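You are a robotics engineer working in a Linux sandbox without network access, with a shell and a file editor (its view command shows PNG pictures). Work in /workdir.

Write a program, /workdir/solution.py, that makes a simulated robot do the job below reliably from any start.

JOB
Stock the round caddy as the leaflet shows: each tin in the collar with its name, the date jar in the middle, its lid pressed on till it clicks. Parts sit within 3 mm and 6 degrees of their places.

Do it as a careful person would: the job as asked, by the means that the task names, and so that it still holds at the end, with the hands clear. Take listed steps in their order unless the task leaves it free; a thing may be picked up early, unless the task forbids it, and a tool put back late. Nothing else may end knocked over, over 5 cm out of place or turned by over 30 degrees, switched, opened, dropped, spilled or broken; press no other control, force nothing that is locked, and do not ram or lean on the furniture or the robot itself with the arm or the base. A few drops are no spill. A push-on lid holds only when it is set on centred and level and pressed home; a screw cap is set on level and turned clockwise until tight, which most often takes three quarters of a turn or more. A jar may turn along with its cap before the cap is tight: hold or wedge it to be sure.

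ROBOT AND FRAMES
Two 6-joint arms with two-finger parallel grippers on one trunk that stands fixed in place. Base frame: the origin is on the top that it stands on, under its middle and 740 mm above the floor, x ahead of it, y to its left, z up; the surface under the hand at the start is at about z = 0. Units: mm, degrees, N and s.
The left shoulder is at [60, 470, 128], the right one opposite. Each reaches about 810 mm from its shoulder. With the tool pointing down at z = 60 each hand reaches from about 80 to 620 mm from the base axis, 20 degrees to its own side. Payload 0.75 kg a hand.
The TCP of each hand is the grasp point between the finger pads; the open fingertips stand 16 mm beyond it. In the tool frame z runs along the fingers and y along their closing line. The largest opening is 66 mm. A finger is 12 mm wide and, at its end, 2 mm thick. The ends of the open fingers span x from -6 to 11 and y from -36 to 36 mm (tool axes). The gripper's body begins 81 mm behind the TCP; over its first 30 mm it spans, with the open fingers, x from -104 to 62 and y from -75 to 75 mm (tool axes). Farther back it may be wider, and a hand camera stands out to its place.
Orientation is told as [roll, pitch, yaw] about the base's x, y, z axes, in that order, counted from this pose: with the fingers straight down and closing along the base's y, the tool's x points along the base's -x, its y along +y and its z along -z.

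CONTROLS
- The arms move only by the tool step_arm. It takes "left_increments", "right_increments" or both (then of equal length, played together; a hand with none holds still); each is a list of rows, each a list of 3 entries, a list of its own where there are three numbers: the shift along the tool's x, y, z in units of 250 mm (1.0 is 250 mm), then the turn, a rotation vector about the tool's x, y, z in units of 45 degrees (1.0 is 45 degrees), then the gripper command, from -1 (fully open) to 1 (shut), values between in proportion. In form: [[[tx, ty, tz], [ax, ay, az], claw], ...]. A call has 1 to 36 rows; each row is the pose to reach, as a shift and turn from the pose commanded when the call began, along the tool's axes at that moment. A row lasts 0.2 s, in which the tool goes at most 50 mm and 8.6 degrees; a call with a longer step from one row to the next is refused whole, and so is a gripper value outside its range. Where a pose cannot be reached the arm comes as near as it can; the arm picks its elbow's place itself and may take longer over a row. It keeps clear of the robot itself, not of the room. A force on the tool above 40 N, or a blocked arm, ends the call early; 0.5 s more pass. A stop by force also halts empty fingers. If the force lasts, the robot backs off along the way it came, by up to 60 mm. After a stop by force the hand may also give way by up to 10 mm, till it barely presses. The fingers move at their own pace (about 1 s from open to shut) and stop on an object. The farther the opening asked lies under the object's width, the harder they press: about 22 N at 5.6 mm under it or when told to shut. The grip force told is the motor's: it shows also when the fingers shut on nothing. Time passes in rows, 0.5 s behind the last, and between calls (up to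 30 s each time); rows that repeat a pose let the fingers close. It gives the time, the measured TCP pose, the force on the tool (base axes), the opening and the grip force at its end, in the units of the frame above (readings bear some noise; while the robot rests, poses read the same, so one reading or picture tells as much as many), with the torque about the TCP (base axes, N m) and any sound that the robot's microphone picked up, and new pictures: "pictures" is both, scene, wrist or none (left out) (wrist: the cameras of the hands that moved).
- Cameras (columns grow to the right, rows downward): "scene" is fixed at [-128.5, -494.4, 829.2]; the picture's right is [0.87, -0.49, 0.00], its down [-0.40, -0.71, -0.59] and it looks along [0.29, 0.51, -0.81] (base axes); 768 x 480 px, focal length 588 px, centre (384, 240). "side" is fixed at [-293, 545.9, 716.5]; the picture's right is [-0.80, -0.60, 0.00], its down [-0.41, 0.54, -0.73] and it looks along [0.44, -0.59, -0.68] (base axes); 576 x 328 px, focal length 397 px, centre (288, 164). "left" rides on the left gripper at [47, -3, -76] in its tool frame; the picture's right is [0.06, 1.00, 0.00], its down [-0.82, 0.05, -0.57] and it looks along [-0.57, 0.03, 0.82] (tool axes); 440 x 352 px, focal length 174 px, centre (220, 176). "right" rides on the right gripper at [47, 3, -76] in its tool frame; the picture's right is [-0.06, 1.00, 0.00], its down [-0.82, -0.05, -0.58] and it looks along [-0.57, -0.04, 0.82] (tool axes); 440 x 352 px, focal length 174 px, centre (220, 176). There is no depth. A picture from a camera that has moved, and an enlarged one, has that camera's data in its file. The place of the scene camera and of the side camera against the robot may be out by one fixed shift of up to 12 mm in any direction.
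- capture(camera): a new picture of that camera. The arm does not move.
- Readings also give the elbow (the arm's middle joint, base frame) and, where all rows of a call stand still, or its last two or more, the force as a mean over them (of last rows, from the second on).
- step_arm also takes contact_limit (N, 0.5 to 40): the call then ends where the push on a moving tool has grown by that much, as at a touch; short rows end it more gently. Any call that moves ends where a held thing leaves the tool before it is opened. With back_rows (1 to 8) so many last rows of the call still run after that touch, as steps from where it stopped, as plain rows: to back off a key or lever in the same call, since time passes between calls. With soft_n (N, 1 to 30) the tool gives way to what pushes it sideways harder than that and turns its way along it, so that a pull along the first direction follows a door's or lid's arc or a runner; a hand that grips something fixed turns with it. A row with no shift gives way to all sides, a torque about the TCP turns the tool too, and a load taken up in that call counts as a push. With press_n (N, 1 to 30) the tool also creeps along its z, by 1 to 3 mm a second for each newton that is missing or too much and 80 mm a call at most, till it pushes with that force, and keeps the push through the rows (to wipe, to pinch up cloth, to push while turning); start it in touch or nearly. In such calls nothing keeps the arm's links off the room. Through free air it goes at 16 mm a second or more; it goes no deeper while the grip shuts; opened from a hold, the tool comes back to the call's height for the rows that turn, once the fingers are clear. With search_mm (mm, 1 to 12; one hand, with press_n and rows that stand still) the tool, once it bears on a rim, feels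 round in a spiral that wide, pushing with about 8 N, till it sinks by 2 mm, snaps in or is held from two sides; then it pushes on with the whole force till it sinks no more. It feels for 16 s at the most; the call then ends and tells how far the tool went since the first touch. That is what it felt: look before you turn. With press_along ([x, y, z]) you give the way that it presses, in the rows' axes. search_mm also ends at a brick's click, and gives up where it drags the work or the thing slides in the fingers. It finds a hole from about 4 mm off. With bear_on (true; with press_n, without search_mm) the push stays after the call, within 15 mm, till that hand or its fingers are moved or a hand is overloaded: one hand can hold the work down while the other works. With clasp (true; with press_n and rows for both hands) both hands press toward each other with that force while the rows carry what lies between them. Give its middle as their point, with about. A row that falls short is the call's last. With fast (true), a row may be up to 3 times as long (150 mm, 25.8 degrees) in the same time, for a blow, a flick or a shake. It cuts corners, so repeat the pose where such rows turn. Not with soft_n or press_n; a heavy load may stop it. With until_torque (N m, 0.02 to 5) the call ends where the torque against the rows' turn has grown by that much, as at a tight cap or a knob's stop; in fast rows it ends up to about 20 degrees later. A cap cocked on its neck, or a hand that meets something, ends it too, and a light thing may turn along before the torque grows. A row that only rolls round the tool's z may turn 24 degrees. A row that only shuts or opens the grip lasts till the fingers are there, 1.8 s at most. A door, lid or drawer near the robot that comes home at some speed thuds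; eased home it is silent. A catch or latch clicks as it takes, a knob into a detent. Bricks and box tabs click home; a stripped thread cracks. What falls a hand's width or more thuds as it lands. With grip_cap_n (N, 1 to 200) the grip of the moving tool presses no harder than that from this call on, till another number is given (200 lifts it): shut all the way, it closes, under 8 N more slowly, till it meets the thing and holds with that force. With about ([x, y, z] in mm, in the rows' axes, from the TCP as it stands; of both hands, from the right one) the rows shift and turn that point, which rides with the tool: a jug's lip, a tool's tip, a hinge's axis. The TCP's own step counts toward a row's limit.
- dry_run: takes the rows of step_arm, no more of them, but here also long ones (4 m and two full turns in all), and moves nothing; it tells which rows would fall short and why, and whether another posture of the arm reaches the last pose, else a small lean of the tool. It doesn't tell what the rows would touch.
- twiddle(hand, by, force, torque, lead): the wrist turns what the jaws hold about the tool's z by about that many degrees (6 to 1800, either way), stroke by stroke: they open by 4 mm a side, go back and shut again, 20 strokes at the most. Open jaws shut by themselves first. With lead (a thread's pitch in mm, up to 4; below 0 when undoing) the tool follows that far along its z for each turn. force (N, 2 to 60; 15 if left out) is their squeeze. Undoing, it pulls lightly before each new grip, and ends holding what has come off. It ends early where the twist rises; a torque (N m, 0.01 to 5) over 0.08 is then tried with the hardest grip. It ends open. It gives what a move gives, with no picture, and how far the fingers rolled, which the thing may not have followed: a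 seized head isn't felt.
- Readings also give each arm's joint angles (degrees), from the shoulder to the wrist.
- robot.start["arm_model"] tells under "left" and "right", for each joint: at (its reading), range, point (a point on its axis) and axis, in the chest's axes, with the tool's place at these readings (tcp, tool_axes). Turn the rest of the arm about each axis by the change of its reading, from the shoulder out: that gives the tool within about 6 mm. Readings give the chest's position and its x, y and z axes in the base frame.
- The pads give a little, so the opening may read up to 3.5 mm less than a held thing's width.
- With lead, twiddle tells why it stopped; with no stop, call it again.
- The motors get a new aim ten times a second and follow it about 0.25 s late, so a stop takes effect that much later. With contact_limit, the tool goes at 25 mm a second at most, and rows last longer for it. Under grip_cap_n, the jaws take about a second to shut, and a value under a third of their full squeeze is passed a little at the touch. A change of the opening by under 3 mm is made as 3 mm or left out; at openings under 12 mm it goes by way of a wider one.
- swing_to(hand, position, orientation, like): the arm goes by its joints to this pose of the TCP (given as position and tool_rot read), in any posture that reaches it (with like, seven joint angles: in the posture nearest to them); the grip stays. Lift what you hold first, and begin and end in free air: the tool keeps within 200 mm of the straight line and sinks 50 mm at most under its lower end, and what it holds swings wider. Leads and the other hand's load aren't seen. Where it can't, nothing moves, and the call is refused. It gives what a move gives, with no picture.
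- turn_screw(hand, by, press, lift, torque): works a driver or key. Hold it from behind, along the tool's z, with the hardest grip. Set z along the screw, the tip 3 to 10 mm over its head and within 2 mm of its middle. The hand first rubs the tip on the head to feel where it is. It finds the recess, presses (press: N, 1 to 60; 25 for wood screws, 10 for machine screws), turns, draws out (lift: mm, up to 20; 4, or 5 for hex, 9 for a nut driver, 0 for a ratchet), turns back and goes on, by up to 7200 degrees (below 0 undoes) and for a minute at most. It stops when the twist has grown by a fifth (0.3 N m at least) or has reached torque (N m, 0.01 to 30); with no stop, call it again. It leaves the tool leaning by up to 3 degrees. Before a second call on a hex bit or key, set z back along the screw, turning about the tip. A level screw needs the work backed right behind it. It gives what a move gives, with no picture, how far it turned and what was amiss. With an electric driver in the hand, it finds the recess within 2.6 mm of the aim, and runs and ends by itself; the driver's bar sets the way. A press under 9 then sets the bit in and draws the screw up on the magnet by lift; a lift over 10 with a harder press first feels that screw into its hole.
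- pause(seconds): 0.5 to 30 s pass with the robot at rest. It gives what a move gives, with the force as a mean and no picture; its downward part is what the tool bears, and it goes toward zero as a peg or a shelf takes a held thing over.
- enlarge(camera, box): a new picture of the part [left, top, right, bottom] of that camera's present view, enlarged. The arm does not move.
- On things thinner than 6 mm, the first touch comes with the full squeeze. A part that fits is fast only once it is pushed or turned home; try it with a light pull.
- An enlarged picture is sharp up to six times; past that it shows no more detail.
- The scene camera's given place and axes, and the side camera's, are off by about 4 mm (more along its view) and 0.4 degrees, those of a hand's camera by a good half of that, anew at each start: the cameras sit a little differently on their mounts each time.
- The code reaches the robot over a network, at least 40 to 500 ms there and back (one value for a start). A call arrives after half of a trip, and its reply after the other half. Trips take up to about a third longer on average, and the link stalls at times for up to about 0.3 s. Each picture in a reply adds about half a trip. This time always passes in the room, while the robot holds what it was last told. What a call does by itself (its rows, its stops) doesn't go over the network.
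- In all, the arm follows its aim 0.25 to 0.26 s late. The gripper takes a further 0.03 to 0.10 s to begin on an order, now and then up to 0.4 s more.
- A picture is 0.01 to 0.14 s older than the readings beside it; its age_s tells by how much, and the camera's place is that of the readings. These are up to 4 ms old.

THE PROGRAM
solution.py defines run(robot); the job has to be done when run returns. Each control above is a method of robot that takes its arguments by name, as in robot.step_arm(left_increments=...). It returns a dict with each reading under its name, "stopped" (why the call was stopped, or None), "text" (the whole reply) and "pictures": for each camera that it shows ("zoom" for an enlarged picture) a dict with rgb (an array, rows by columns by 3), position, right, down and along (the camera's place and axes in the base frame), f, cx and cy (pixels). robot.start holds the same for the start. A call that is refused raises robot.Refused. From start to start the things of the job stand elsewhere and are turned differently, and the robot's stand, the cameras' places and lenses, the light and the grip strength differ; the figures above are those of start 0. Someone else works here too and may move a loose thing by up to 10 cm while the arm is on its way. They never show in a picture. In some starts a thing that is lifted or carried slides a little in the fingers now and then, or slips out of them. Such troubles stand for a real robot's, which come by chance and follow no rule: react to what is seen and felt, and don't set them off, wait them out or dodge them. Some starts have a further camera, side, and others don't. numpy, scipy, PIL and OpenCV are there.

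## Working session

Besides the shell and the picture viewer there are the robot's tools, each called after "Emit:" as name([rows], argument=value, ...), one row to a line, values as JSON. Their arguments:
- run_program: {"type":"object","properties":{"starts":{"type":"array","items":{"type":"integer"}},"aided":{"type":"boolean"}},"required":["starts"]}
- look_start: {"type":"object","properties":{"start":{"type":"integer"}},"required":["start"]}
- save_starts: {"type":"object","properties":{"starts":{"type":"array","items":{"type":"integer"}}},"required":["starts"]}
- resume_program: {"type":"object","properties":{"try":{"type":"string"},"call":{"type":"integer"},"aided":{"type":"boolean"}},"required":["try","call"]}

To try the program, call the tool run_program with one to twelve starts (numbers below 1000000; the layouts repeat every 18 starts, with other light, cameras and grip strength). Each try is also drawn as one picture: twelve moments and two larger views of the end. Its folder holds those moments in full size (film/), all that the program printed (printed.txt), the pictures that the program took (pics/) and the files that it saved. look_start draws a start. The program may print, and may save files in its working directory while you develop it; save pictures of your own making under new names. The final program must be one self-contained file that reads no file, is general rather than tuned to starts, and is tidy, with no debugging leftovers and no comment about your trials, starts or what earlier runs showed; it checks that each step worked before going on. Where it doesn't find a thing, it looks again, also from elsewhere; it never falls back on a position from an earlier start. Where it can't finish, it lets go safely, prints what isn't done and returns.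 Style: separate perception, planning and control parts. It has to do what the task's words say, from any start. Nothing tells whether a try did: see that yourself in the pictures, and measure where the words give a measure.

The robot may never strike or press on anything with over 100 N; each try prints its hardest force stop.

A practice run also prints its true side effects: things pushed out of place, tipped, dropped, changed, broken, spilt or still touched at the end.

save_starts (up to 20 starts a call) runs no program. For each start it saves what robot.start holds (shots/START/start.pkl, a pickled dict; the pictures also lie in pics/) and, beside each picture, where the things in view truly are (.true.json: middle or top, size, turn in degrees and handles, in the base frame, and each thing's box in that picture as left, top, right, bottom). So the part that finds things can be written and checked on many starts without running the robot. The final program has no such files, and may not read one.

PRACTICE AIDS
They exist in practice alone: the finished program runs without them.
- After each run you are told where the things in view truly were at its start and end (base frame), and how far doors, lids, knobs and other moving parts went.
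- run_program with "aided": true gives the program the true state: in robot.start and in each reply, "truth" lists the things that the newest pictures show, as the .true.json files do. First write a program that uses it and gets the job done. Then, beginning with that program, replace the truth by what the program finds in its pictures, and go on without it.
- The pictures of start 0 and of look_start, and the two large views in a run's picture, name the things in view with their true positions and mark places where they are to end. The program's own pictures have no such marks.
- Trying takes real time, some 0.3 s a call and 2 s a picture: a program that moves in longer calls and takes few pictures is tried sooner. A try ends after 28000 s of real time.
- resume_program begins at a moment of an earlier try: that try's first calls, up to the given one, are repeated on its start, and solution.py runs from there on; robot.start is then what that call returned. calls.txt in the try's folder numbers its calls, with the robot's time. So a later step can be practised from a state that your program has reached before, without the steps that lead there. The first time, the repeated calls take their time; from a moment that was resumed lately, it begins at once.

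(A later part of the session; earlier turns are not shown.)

View /workdir/v/sheet0.png

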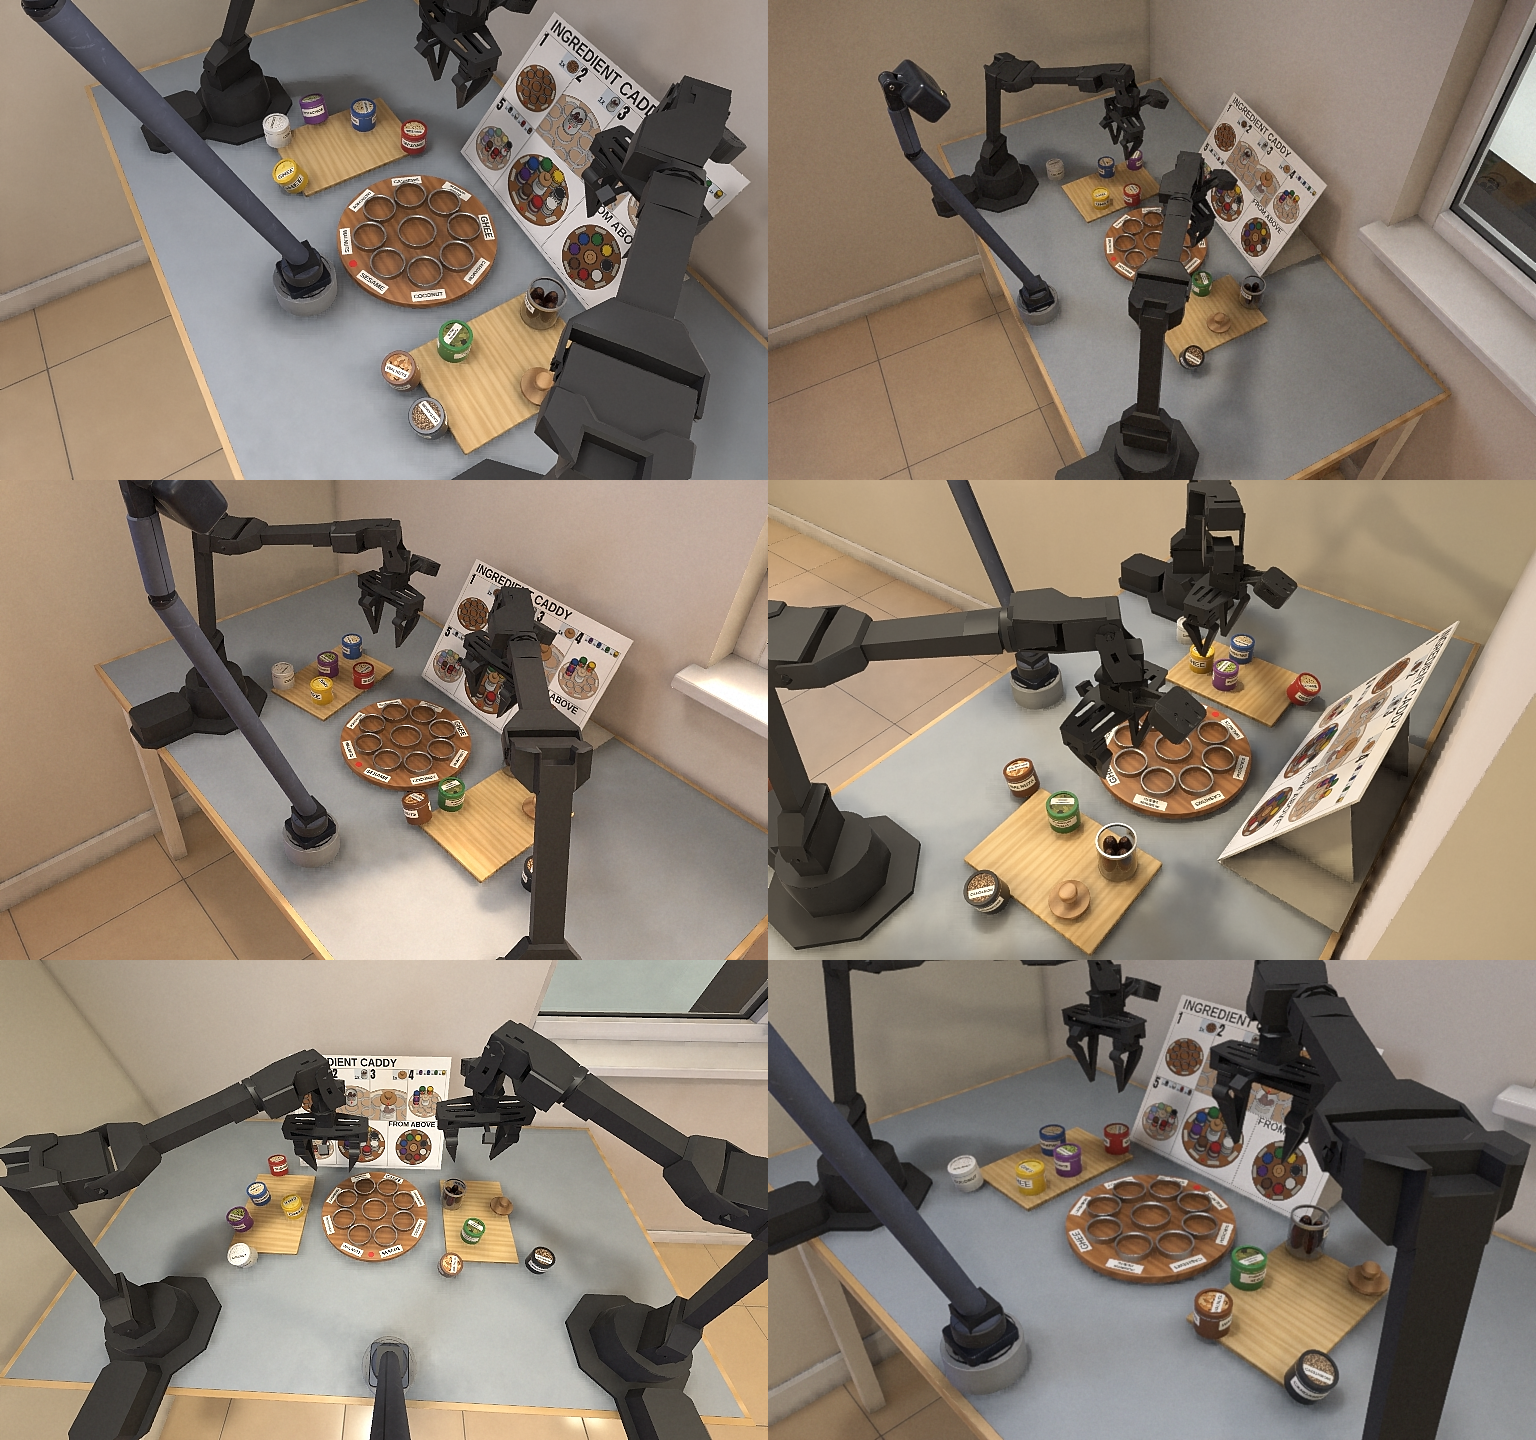

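View /workdir/v/sheet1.png

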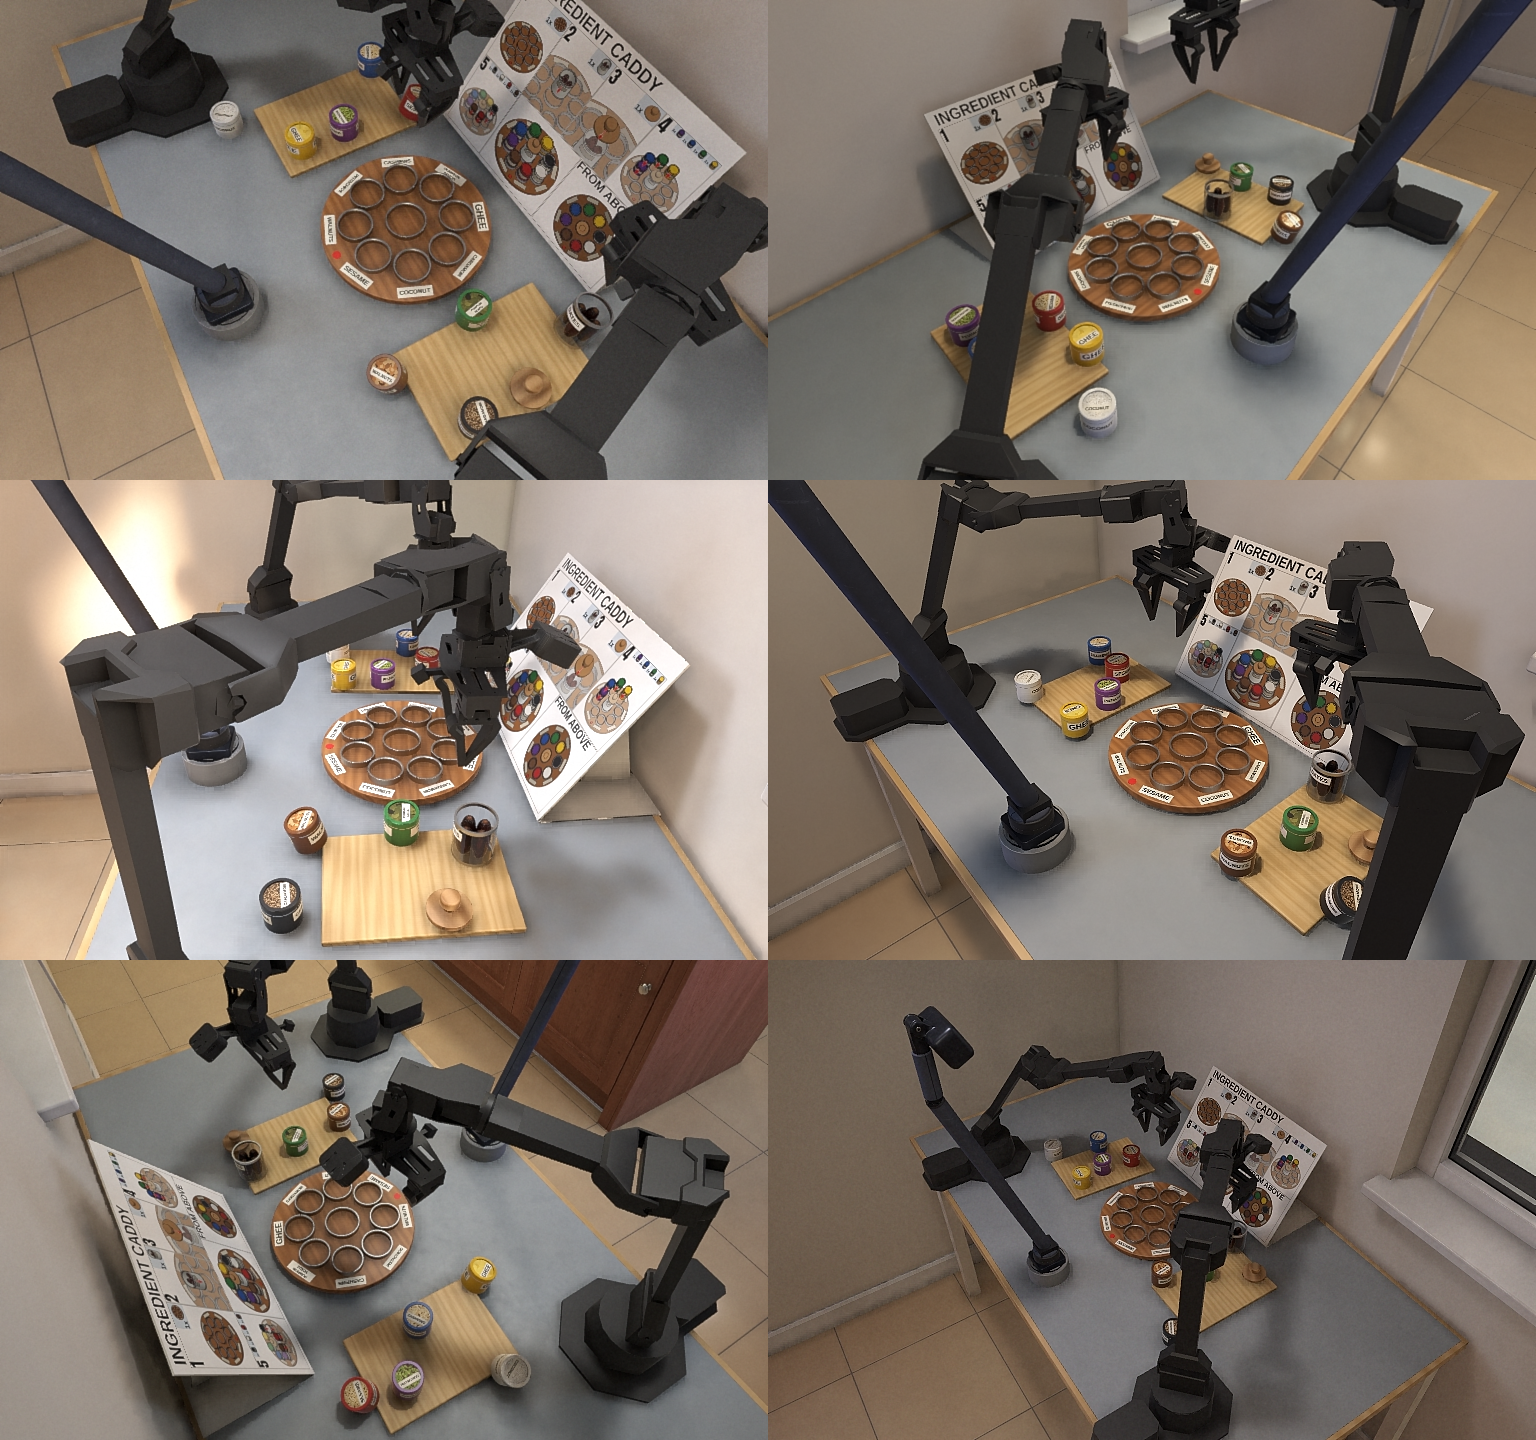

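View /workdir/v/sheet2.png

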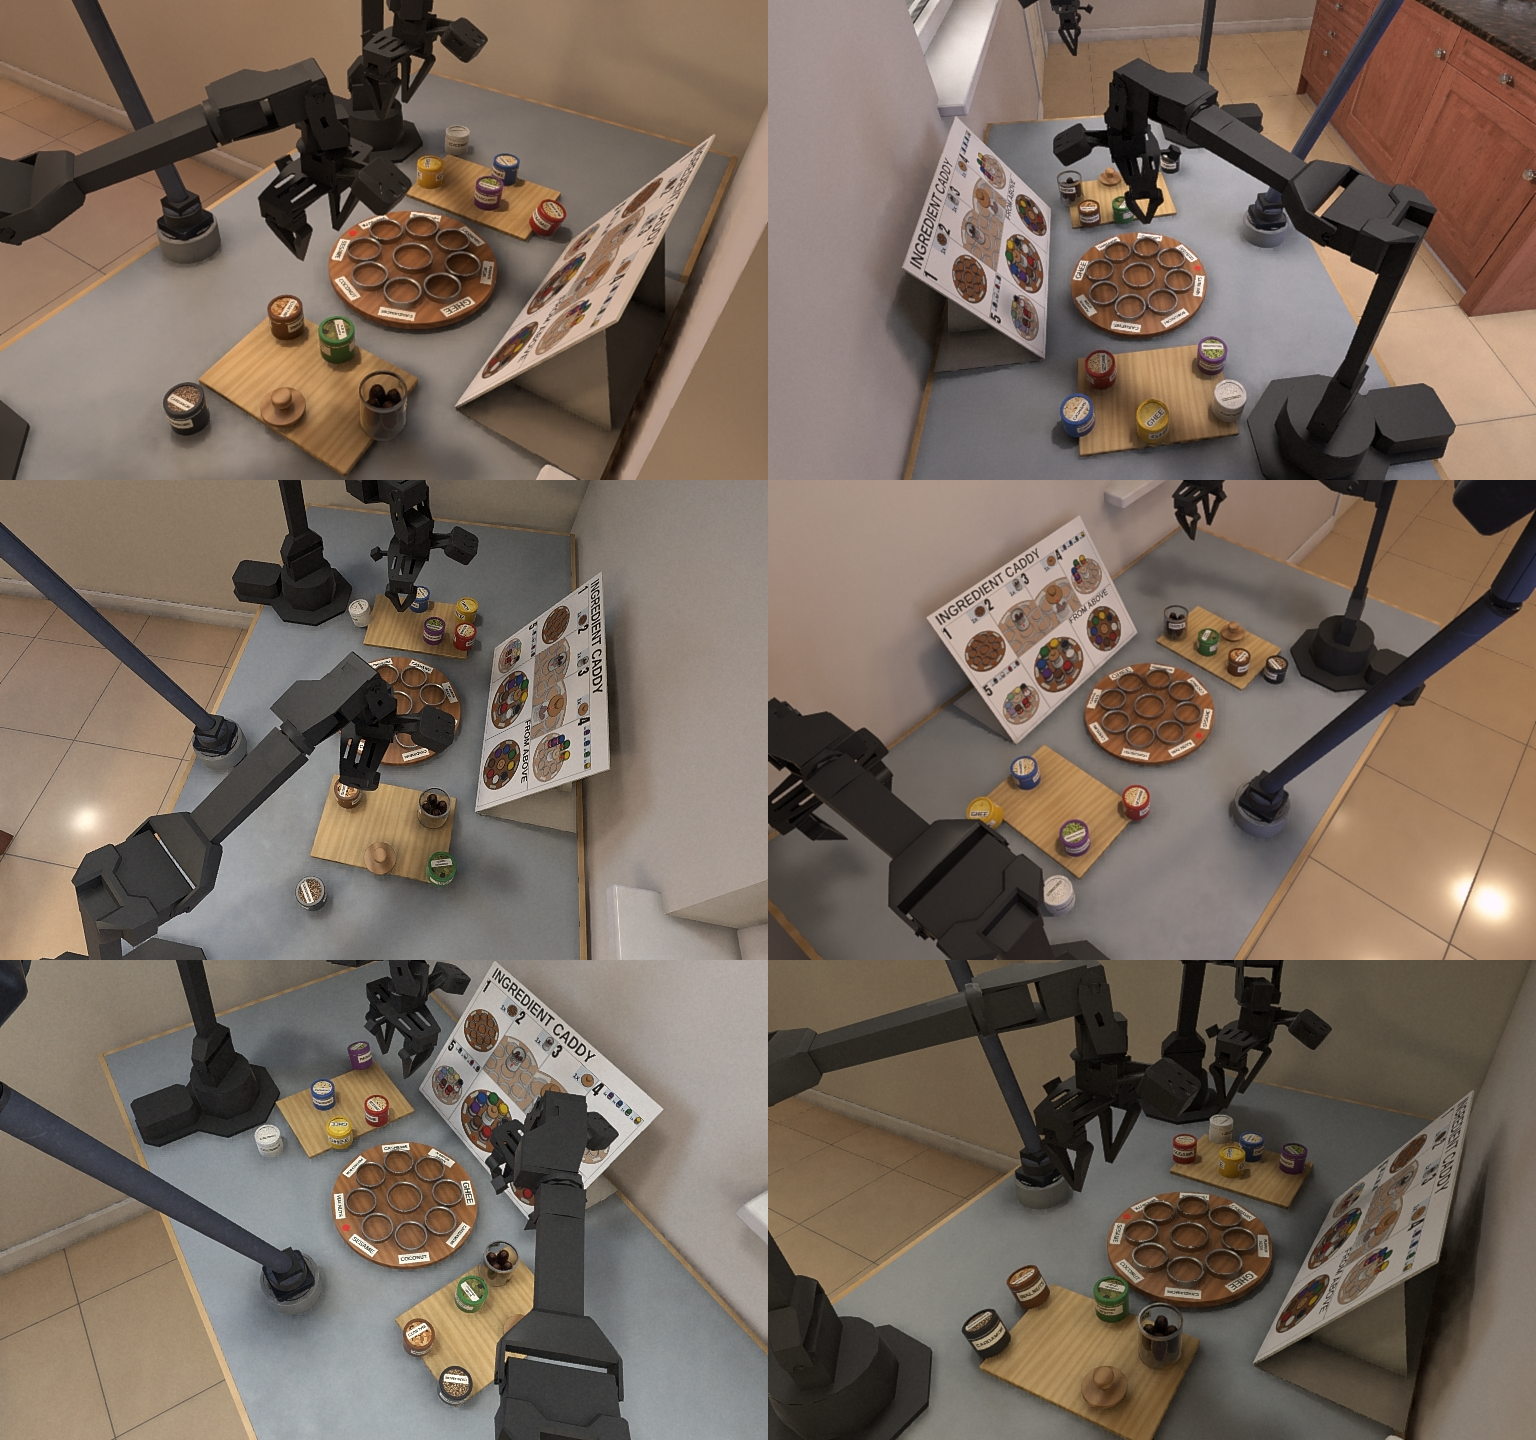

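```bash
cd /workdir; cat > lib0.py <<'EOF'
import numpy as np, pickle, os, time
from scipy.spatial.transform import Rotation as Rot
R0=np.diag([-1.,1,-1])
def rpy2R(r): return Rot.from_euler('xyz',r,degrees=True).as_matrix()@R0
class A:
    def __init__(s,robot,side):
        s.r=robot;s.side=side;st=robot.start
        s.p=np.array(st[side+'_position'],float);s.R=rpy2R(st[side+'_tool_rot']);s.g=-1.
    def rows(s,p,R,g=None,v=40.,w=7.,hold=0,n=None):
        g=s.g if g is None else g
        d=s.R.T@(np.array(p,float)-s.p); rv=Rot.from_matrix(s.R.T@R).as_rotvec(degrees=True)
        n=n or max(1,int(np.ceil(max(np.linalg.norm(d)/v,np.linalg.norm(rv)/w))))
        rows=[[list(d*k/n/250),list(rv*k/n/45),g] for k in range(1,n+1)]
        return rows+[rows[-1]]*hold
    def go(s,p,R=None,g=None,v=40.,w=7.,hold=0,**kw):
        R=s.R if R is None else R
        rows=s.rows(p,R,g,v,w,hold)
        o=s.r.step_arm(**{s.side+'_increments':rows},**kw)
        s.p=np.array(p,float);s.R=R
        if g is not None:s.g=g
        s.o=o
        print(s.side,'cmd',np.round(p,1),np.round(Rot.from_matrix(R@R0).as_euler('xyz',degrees=True),1),'->',o[s.side+'_position'],o[s.side+'_tool_rot'],'F',o[s.side+'_force'],'w',o[s.side+'_gripper_width'],o['stopped'],'t',o['clock'])
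        return o
def proj(c,P):
    d=np.array(P,float)-c['position'];z=d@c['along']
    return np.array([c['cx']+c['f']*(d@c['right'])/z,c['cy']+c['f']*(d@c['down'])/z])
EOF
cat lib0.py > solution.py; cat >> solution.py <<'EOF'
def run(robot):
    print(os.getcwd(), os.listdir('.'), os.cpu_count())
    L=A(robot,'left');Rr=A(robot,'right')
    T={t['name']:t for t in robot.start['truth']} if isinstance(robot.start['truth'],list) else robot.start['truth']
    print(type(robot.start['truth']), str(robot.start['truth'])[:400])
    o=L.go([250,450,300],rpy2R([0,0,0]),hold=1)
    print(o['text'])
    o=Rr.go([120,-250,300],rpy2R([0,0,0]),hold=1)
    o=robot.capture(camera='scene'); print(o['text'], o.keys())
    for box in ([450,0,750,200],[450,100,750,300],[310,145,510,310]):
        o=robot.enlarge(camera='scene',box=box); print(o['text'][:300],{k:(v if k!='rgb' else v.shape) for k,v in o['pictures']['zoom'].items()})
    o=L.go([305,0,200],rpy2R([0,0,0]),hold=1,pictures='wrist')
    o=L.go([250,0,200],rpy2R([0,0,0]),hold=1,pictures='wrist')
    o=L.go([250,0,120],rpy2R([0,0,0]),hold=1,pictures='wrist')
    o=robot.enlarge(camera='left',box=[120,0,320,160]); print({k:(v if k!='rgb' else v.shape) for k,v in o['pictures']['zoom'].items()})
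    print(o.get('truth'))
    o=L.go([250,0,250],rpy2R([0,30,0]),hold=1,pictures='wrist')
    o=L.go([250,0,250],rpy2R([0,-30,0]),hold=1,pictures='wrist')
EOF
```

```text
(no output)
```

Emit:
run_program(starts=[6], aided=true)

```text
start 6: the program ran to its end; ended at 16 s after 12 calls; force stops 0; side effects: none; picture: runs/002_start6/film.png
truly, at the start (base frame, mm): round caddy middle [305.0, 0.0, 16.0], turned -90.0 degrees; walnut tin middle [159.0, -209.0, 28.0], turned -59.0 degrees; sesame tin middle [440.0, 206.0, 31.0], turned 150.0 degrees; coconut tin middle [128.0, 336.0, 23.0], turned -38.0 degrees; cardamom tin middle [236.0, -322.0, 33.0], turned 77.0 degrees; ghee tin middle [222.0, 223.0, 33.0], turned -90.0 degrees; pumpkin seed tin middle [315.0, -185.0, 33.0], turned 11.0 degrees; cashew tin middle [417.0, 335.0, 33.0], turned -116.0 degrees; pistachio tin middle [305.0, 223.0, 33.0], turned -90.0 degrees; date jar middle [443.0, -276.0, 40.0], turned -102.0 degrees; date jar lid middle [328.0, -319.0, 28.0], turned 7.0 degrees; jar board middle [305.0, -265.0, 5.0], turned -90.0 degrees; leaflet middle [586.0, -29.0, 133.0], turned -88.0 degrees; tin board middle [305.0, 265.0, 5.0], turned -90.0 degrees
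truly, at the end (base frame, mm): round caddy middle [305.0, 0.0, 16.0], turned -90.0 degrees; walnut tin middle [159.0, -209.0, 28.0], turned -59.0 degrees; sesame tin middle [440.0, 206.0, 31.0], turned 150.0 degrees; coconut tin middle [128.0, 336.0, 23.0], turned -38.0 degrees; cardamom tin middle [236.0, -322.0, 33.0], turned 77.0 degrees; ghee tin middle [222.0, 223.0, 33.0], turned -90.0 degrees; pumpkin seed tin middle [315.0, -185.0, 33.0], turned 11.0 degrees; cashew tin middle [417.0, 335.0, 33.0], turned -116.0 degrees; pistachio tin middle [305.0, 223.0, 33.0], turned -90.0 degrees; date jar middle [443.0, -276.0, 40.0], turned -102.0 degrees; date jar lid middle [328.0, -319.0, 28.0], turned 7.0 degrees; tin board middle [305.0, 265.0, 5.0], turned -90.0 degrees; jar board middle [305.0, -265.0, 5.0], turned -90.0 degrees; leaflet middle [586.0, -29.0, 133.0], turned -88.0 degrees
[250.6, -0.1, 112.0] [0.9, 0.2, 0.0] F [8.3, -19.8, 2.5] w 66.1 None t 11.8
{'position': array([203.6,  -4. , 188.1]), 'right': array([-0.0605,  0.998 ,  0.015 ]), 'down': array([0.8183, 0.041 , 0.5733]), 'along': array([ 0.5716,  0.047 , -0.8192]), 'f': 383.9, 'cx': 220.0, 'cy': 387.2, 'age_s': 0.023, 'rgb': (352, 440, 3)}
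[{'name': 'round caddy', 'centre': [305.0, 0.0, 16.0], 'size': [276.0, 276.0, 32.0], 'yaw': -90.0, 'tilt': 0, 'foot_top_z': [0.0, 32.0]}, {'name': 'walnut tin', 'centre': [159.0, -209.0, 28.0], 'size': [50.0, 50.0, 46.0], 'yaw': -59.0, 'tilt': 15, 'foot_top_z': [-3.0, 59.0]}, {'name': 'sesame tin', 'centre': [440.0, 206.0, 31.0], 'size': [50.0, 50.0, 46.0], 'yaw': 150.0, 'tilt': 24, 'foot_top_z': [-4.0, 65.0]}, {'name': 'coconut tin', 'centre': [128.0, 336.0, 23.0], 'size': [50.0, 50.0, 46.0], 'yaw': -38.0, 'tilt': 0, 'foot_top_z': [0.0, 46.0]}, {'name': 'cardamom tin', 'centre': [236.0, -322.0, 33.0], 'size': [50.0, 50.0, 46.0], 'yaw': 77.0, 'tilt': 0, 'foot_top_z': [10.0, 56.0]}, {'name': 'ghee tin', 'centre': [222.0, 223.0, 33.0], 'size': [50.0, 50.0, 46.0], 'yaw': -90.0, 'tilt': 0, 'foot_top_z': [10.0, 56.0]}, {'name': 'pumpkin seed tin', 'centre': [315.0, -185.0, 33.0], 'size': [50.0, 50.0, 46.0], 'yaw': 11.0, 'tilt': 0, 'foot_top_z': [10.0, 56.0]}, {'name': 'cashew tin', 'centre': [417.0, 335.0, 33.0], 'size': [50.0, 50.0, 46.0], 'yaw': -116.0, 'tilt': 0, 'foot_top_z': [10.0, 56.0]}, {'name': 'pistachio tin', 'centre': [305.0, 223.0, 33.0], 'size': [50.0, 50.0, 46.0], 'yaw': -90.0, 'tilt': 0, 'foot_top_z': [10.0, 56.0]}, {'name': 'date jar', 'centre': [443.0, -276.0, 40.0], 'size': [58.0, 58.0, 66.0], 'yaw': -102.0, 'tilt': 20, 'foot_top_z': [-2.0, 83.0]}, {'name': 'date jar lid', 'centre': [328.0, -319.0, 28.0], 'size': [58.0, 58.0, 35.0], 'yaw': 7.0, 'tilt': 0, 'foot_top_z': [10.0, 45.0]}, {'name': 'tin board', 'centre': [305.0, 265.0, 5.0], 'size': [170.0, 250.0, 10.0], 'yaw': -90.0, 'tilt': 0, 'foot_top_z': [0.0, 10.0]}, {'name': 'jar board', 'centre': [305.0, -265.0, 5.0], 'size': [170.0, 250.0, 10.0], 'yaw': -90.0, 'tilt': 0, 'foot_top_z': [0.0, 10.0]}, {'name':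 'leaflet', 'centre': [586.0, -29.0, 133.0], 'size': [420.0, 193.0, 265.0], 'yaw': -88.0, 'tilt': 0, 'foot_top_z': [0.0, 265.0]}]
left cmd [250   0 250] [ 0. 30.  0.] -> [248.2, -0.1, 222.1] [-0.4, 22.1, 0.1] F [-6.5, 8.1, -1.5] w 66.1 None t 13.4
left cmd [250   0 250] [  0. -30.   0.] -> [249.0, -0.7, 209.0] [1.5, -37.1, -0.9] F [3.5, -23.3, 4.5] w 66.1 None t 16.1
```

```bash
cd /workdir; ls runs/002_start6 runs/002_start6/pics runs/002_start6/film; cut -c1-330 runs/002_start6/printed.txt | head -60; cat runs/002_start6/calls.txt | cut -c1-200
```

```text
runs/002_start6:
calls.txt
film
film.png
pics
printed.txt
solution.py

runs/002_start6/film:
00_0s.png
01_0s.png
02_5s.png
03_5s.png
04_5s.png
05_5s.png
06_11s.png
07_11s.png
08_16s.png
09_16s.png
10_16s.png
11_16s.png

runs/002_start6/pics:
000_left.json
000_left.png
000_right.json
000_right.png
000_scene.json
000_scene.png
000_side.json
000_side.png
004_scene.json
004_scene.png
005_zoom.json
005_zoom.png
006_zoom.json
006_zoom.png
007_zoom.json
007_zoom.png
008_left.json
008_left.png
009_left.json
009_left.png
011_left.json
011_left.png
012_zoom.json
012_zoom.png
013_left.json
013_left.png
014_left.json
014_left.png
/workdir/runs/002_start6 ['.link', 'solution.py', 'printed.txt', 'pics'] 2
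<class 'list'> [{'name': 'round caddy', 'centre': [305.0, 0.0, 16.0], 'size': [276.0, 276.0, 32.0], 'yaw': -90.0, 'tilt': 0, 'foot_top_z': [0.0, 32.0]}, {'name': 'walnut tin', 'centre': [159.0, -209.0, 28.0], 'size': [50.0, 50.0, 46.0], 'yaw': -59.0, 'tilt': 15, 'foot_top_z': [-3.0, 59.0]}, {'name': 'sesame tin', 'centre': [440.
left cmd [250 450 300] [0. 0. 0.] -> [251.8, 452.3, 299.5] [-0.7, -0.2, 0.1] F [9.6, -2.5, 7.2] w 66.1 None t 3.0
clock: 3.0
left_position: [251.8, 452.3, 299.5]
left_tool_rot: [-0.7, -0.2, 0.1]
left_force: [9.6, -2.5, 7.2]
left_ft_torque: [0.08, -0.37, 0.08]
left_gripper_width: 66.1
left_grip_force: 0.1
left_joint angles: [4.6, -29.8, 0.0, 104.1, 0.7, 105.4, 4.8]
left_elbow: [-36.8, 478.1, 418.0]
right_position: [412.6, -328.2, 240.1]
right_tool_rot: [-0.3, 0.5, 0.1]
right_force: [-3.1, -0.3, -1.3]
right_ft_torque: [-0.12, -0.11, -0.07]
right_gripper_width: 66.1
right_grip_force: 0.0
right_joint angles: [21.9, 4.4, 0.0, 82.3, -0.1, 93.9, 21.8]
right_elbow: [136.8, -439.0, 423.1]
left joints allow a turn about the tool's z of: [180.0, -170.0]
chest position: [0.0, 0.1, 127.9]
chest axes: [[1.0, 0.0, 0.0], [0.0, 1.0, 0.0], [0.0, 0.0, 1.0]]
right cmd [ 120 -250  300] [0. 0. 0.] -> [118.6, -248.5, 292.4] [-1.4, -0.6, 0.2] F [2.5, 1.9, -9.3] w 66.1 None t 5.4
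taken dict_keys(['stopped', 'text', 'taken', 'truth', 'pictures'])
2.40 times; it has an f, cx and cy of its own {'position': array([  33.6, -446.1,  885.4]), 'right': array([ 0.8817, -0.4718,  0.    ]), 'down': array([-0.4103, -0.7666, -0.4939]), 'along': array([ 0.233 ,  0.4354, -0.8695]), 'f': 1500.3, 'cx': -134.4, 'cy': 576.0, 'age_s': 0.015, 'rgb': (480, 768, 3)}
2.40 times; it has an f, cx and cy of its own {'position': array([  33.6, -446.1,  885.4]), 'right': array([ 0.8817, -0.4718,  0.    ]), 'down': array([-0.4103, -0.7666, -0.4939]), 'along': array([ 0.233 ,  0.4354, -0.8695]), 'f': 1500.3, 'cx': -134.4, 'cy': 336.0, 'age_s': 0.017, 'rgb': (480, 768, 3)}
2.91 times; it has an f, cx and cy of its own {'position': array([  33.6, -446.1,  885.4]), 'right': array([ 0.8817, -0.4718,  0.    ]), 'down': array([-0.4103, -0.7666, -0.4939]), 'along': array([ 0.233 ,  0.4354, -0.8695]), 'f': 1818.5, 'cx': 308.4, 'cy': 276.4, 'age_s': 0.04, 'rgb': (480, 768, 3)}
left cmd [305   0 200] [0. 0. 0.] -> [305.2, 2.5, 204.4] [-0.5, -0.2, 0.0] F [-12.3, 26.1, -12.4] w 66.1 None t 9.3
left cmd [250   0 200] [0. 0. 0.] -> [251.1, -1.6, 187.6] [1.2, 0.4, 0.0] F [11.1, -27.2, 8.5] w 66.1 None t 10.6
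left cmd [250   0 120] [0. 0. 0.] -> [250.6, -0.1, 112.0] [0.9, 0.2, 0.0] F [8.3, -19.8, 2.5] w 66.1 None t 11.8
{'position': array([203.6,  -4. , 188.1]), 'right': array([-0.0605,  0.998 ,  0.015 ]), 'down': array([0.8183, 0.041 , 0.5733]), 'along': array([ 0.5716,  0.047 , -0.8192]), 'f': 383.9, 'cx': 220.0, 'cy': 387.2, 'age_s': 0.023, 'rgb': (352, 440, 3)}
[{'name': 'round caddy', 'centre': [305.0, 0.0, 16.0], 'size': [276.0, 276.0, 32.0], 'yaw': -90.0, 'tilt': 0, 'foot_top_z': [0.0, 32.0]}, {'name': 'walnut tin', 'centre': [159.0, -209.0, 28.0], 'size': [50.0, 50.0, 46.0], 'yaw': -59.0, 'tilt': 15, 'foot_top_z': [-3.0, 59.0]}, {'name': 'sesame tin', 'centre': [440.0, 206.0, 31.0]
left cmd [250   0 250] [ 0. 30.  0.] -> [248.2, -0.1, 222.1] [-0.4, 22.1, 0.1] F [-6.5, 8.1, -1.5] w 66.1 None t 13.4
left cmd [250   0 250] [  0. -30.   0.] -> [249.0, -0.7, 209.0] [1.5, -37.1, -0.9] F [3.5, -23.3, 4.5] w 66.1 None t 16.1
1 3.0 s step_arm
2 5.4 s step_arm
3 5.5 s capture
4 5.7 s enlarge
5 5.8 s enlarge
6 6.0 s enlarge
7 9.3 s step_arm
8 10.6 s step_arm
9 11.8 s step_arm
10 12.0 s enlarge
11 13.4 s step_arm
12 16.1 s step_arm
```

```bash
cd /workdir; cat > mont.py <<'EOF'
import sys
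from PIL import Image, ImageDraw
def mont(files,out,cols=2,scale=1.0):
    ims=[Image.open(f).convert('RGB') for f in files]
    ims=[i.resize((int(i.width*scale),int(i.height*scale)),Image.LANCZOS) for i in ims]
    w=max(i.width for i in ims);h=max(i.height for i in ims)
    M=Image.new('RGB',(w*cols,h*((len(ims)+cols-1)//cols)))
    for k,(i,f) in enumerate(zip(ims,files)):
        ImageDraw.Draw(i).text((3,3),f.split('/')[-1],fill=(255,255,0))
        M.paste(i,((k%cols)*w,(k//cols)*h))
    M.save(out)
if __name__=='__main__':
    mont(sys.argv[4:],sys.argv[1],int(sys.argv[2]),float(sys.argv[3]))
EOF
P=runs/002_start6/pics; python3 mont.py v/a.png 2 1 $P/004_scene.png $P/005_zoom.png $P/006_zoom.png $P/007_zoom.png; python3 mont.py v/b.png 3 1.15 $P/008_left.png $P/009_left.png $P/011_left.png $P/012_zoom.png $P/013_left.png $P/014_left.png
```

```text
(no output)
```

View /workdir/v/a.png

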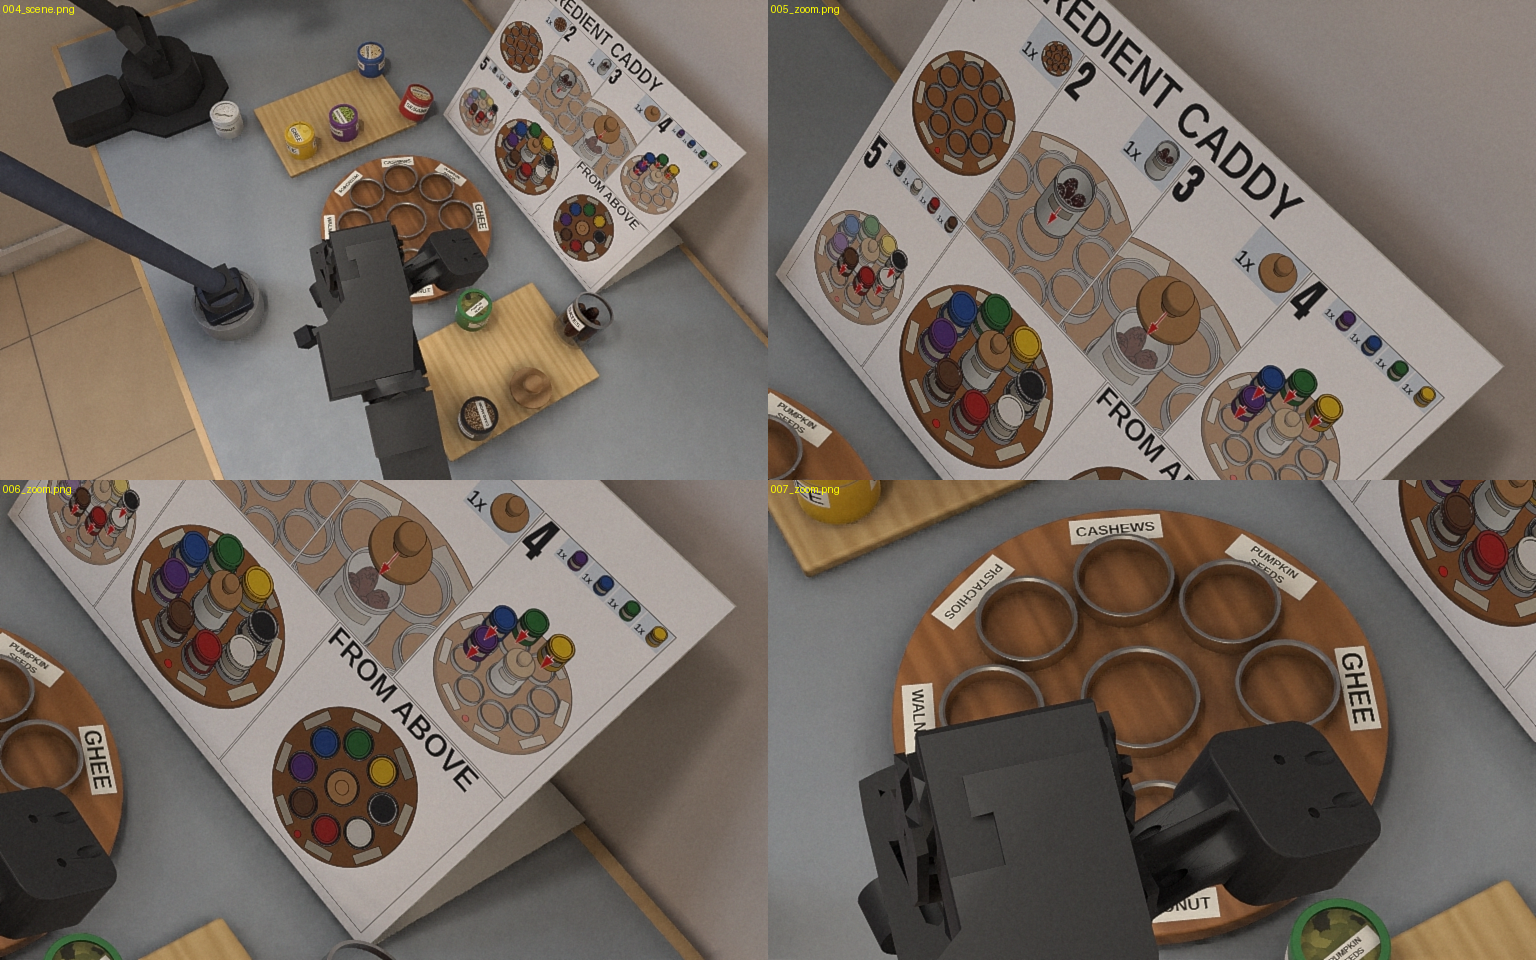

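View /workdir/v/b.png

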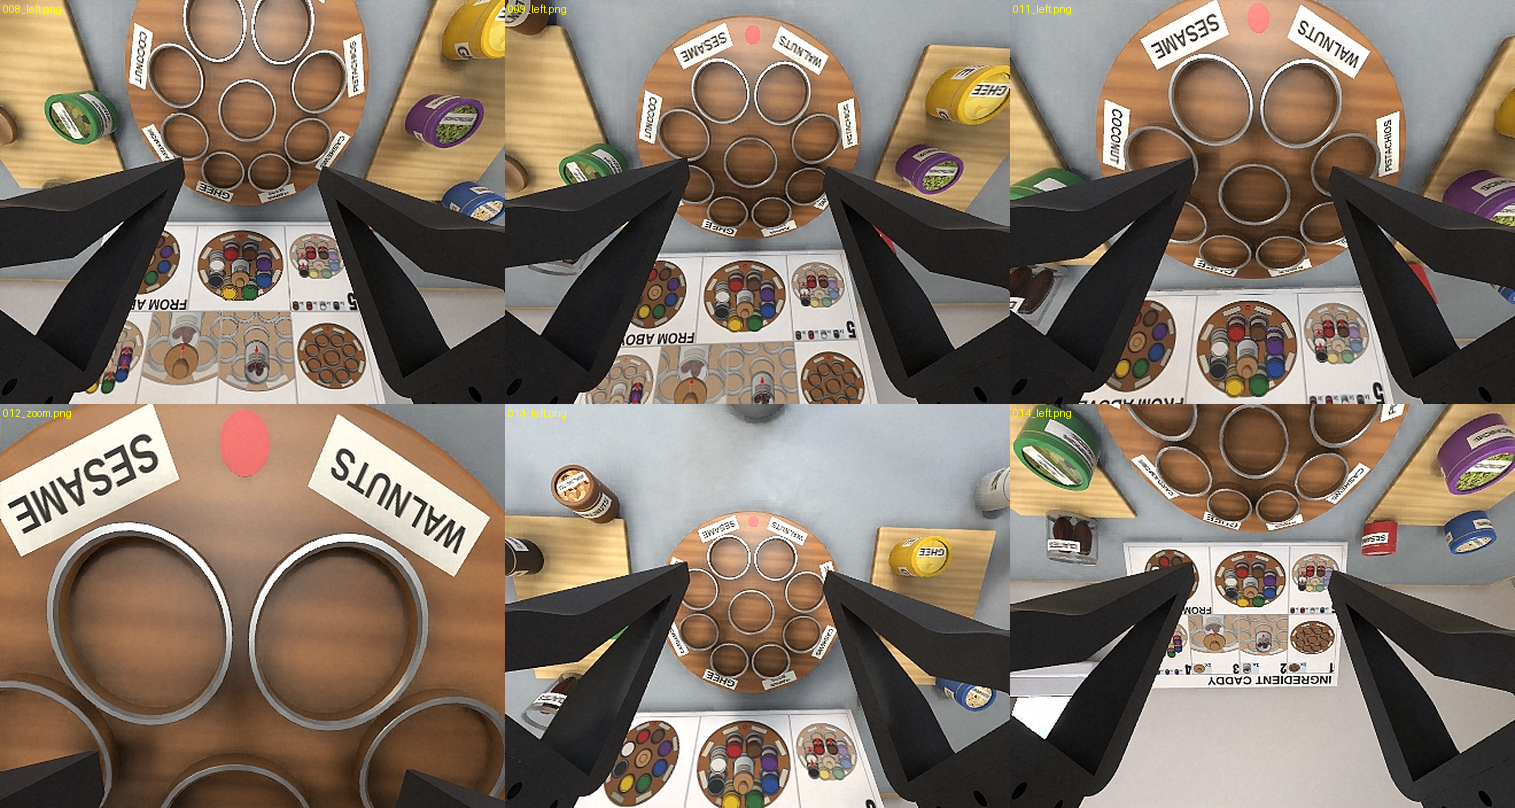

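```bash
cd /workdir; cat > kin0.py <<'EOF'
import numpy as np
def rz(a):
    c,s=np.cos(a),np.sin(a); return np.array([[c,-s,0],[s,c,0],[0,0,1.]])
def ry(a):
    c,s=np.cos(a),np.sin(a); return np.array([[c,0,s],[0,1.,0],[-s,0,c]])
L1=np.hypot(300,60);B=np.arctan2(60,300);L2=300.;L3=199.7
def shoulder(side): return np.array([60.,470 if side=='left' else -470,128.])
def q6(side,j):
    s=-1 if side=='left' else 1
    j=np.radians(j); return np.array([s*j[0],j[1],j[3],s*j[4],j[5],s*j[6]])
def fk(side,q):
    A=rz(q[0]); e=shoulder(side)+A@ry(q[1]+B)[:,2]*L1
    F=A@ry(q[1]+q[2]); w=e+F[:,2]*L2
    R=F@rz(q[3])@ry(q[4])@rz(q[5]); return w+R[:,2]*L3,R
def ik(side,p,R):
    w=np.array(p,float)-R[:,2]*L3-shoulder(side)
    az=np.arctan2(w[1],w[0]);h=np.hypot(w[0],w[1]);d=np.hypot(h,w[2])
    c=(d*d-L1*L1-L2*L2)/(2*L1*L2)
    if c>1: return None
    e=np.arccos(c); a1=np.arctan2(h,w[2])-np.arctan2(L2*np.sin(e),L1+L2*np.cos(e))
    M=(rz(az)@ry(a1+e)).T@R
    return np.array([az,a1-B,e+B,np.arctan2(M[1,2],M[0,2]),np.arccos(M[2,2]),np.arctan2(M[2,1],-M[2,0])])
EOF
cat > solution.py <<'EOF'
import sys; sys.path.insert(0,'/workdir')
from lib0 import *
from kin0 import *
import io,contextlib
def run(robot):
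    log=[]
    arms={'left':A(robot,'left'),'right':A(robot,'right')}
    T={t['name']:t for t in robot.start['truth']}
    C=np.array(T['round caddy']['centre'])
    def go(a,p,R=None,tag='',**kw):
        with contextlib.redirect_stdout(io.StringIO()):
            o=a.go(p,R,**kw)
        log.append(dict(side=a.side,p=a.p.copy(),R=a.R.copy(),tag=tag,o=o))
        return o
    go(arms['left'],[260,470,250],rpy2R([0,0,0]))
    go(arms['right'],[260,-470,250],rpy2R([0,0,0]))
    for side in arms:
        a=arms[side];s=1 if side=='left' else -1
        S=shoulder(side)
        u=C-S;u[2]=0;u/=np.linalg.norm(u);az=np.degrees(np.arctan2(u[1],u[0]))
        # views of the caddy
        for dist,z,pitch,dyaw in [(330,200,0,0),(420,180,0,0),(480,150,0,0),(480,110,0,0),(530,110,0,0),(500,130,-20,0),(580,110,-20,0),(480,150,15,0),(500,130,0,60),(500,130,0,-60),(520,130,0,-110),(400,200,20,0)]:
            p=S+u*dist;p[2]=z
            go(a,p,rpy2R([0,pitch,az+dyaw]),tag='view',hold=1,pictures='wrist')
        for dist in (350,480,550):
            p0=S+u*dist;p0[2]=120;R=rpy2R([0,0,az])
            go(a,p0,R,tag='base')
            for name,d in (('z',np.array([0,0,1.])),('r',u),('t',np.cross([0,0,1.],u))):
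                for k in (4,8,12,16,12,8,4,0,-4,-8,-12,-16,-12,-8,-4,0):
                    go(a,p0+d*k,R,tag=f'{dist}{name}{k}')
            go(a,p0,R,tag='hold',hold=10)
        go(a,S+u*300+[0,0,100],rpy2R([0,0,0]))
        go(a,[260,470*s,250],rpy2R([0,0,0]))
    pickle.dump(log,open('log.pkl','wb'))
EOF
```

```text
(no output)
```

Emit:
run_program(starts=[9], aided=true)

```text
start 9: the program ran to its end; ended at 365 s after 330 calls; force stops 0; side effects: none; picture: runs/003_start9/film.png
truly, at the start (base frame, mm): round caddy middle [305.0, 0.0, 16.0], turned -90.0 degrees; walnut tin middle [195.0, -218.0, 33.0], turned 118.0 degrees; sesame tin middle [359.0, 269.0, 33.0], turned -179.0 degrees; coconut tin middle [187.0, 330.0, 33.0], turned 35.0 degrees; cardamom tin middle [245.0, -360.0, 31.0], turned 45.0 degrees; ghee tin middle [195.0, 183.0, 33.0], turned 173.0 degrees; pumpkin seed tin middle [295.0, -245.0, 33.0], turned 26.0 degrees; cashew tin middle [373.0, 349.0, 33.0], turned -34.0 degrees; pistachio tin middle [289.0, 208.0, 33.0], turned -2.0 degrees; date jar middle [408.0, -212.0, 43.0], turned -92.0 degrees; date jar lid middle [354.0, -327.0, 28.0], turned -169.0 degrees; jar board middle [305.0, -265.0, 5.0], turned -90.0 degrees; leaflet middle [561.0, 2.0, 133.0], turned -90.0 degrees; tin board middle [305.0, 265.0, 5.0], turned -90.0 degrees
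truly, at the end (base frame, mm): round caddy middle [305.0, 0.0, 16.0], turned -90.0 degrees; walnut tin middle [195.0, -218.0, 33.0], turned 118.0 degrees; sesame tin middle [359.0, 269.0, 33.0], turned -179.0 degrees; coconut tin middle [187.0, 330.0, 33.0], turned 35.0 degrees; cardamom tin middle [245.0, -360.0, 31.0], turned 45.0 degrees; ghee tin middle [195.0, 183.0, 33.0], turned 173.0 degrees; pumpkin seed tin middle [295.0, -245.0, 33.0], turned 26.0 degrees; cashew tin middle [373.0, 349.0, 33.0], turned -34.0 degrees; pistachio tin middle [289.0, 208.0, 33.0], turned -2.0 degrees; date jar middle [408.0, -212.0, 43.0], turned -92.0 degrees; date jar lid middle [354.0, -327.0, 28.0], turned -169.0 degrees; tin board middle [305.0, 265.0, 5.0], turned -90.0 degrees; jar board middle [305.0, -265.0, 5.0], turned -90.0 degrees
```

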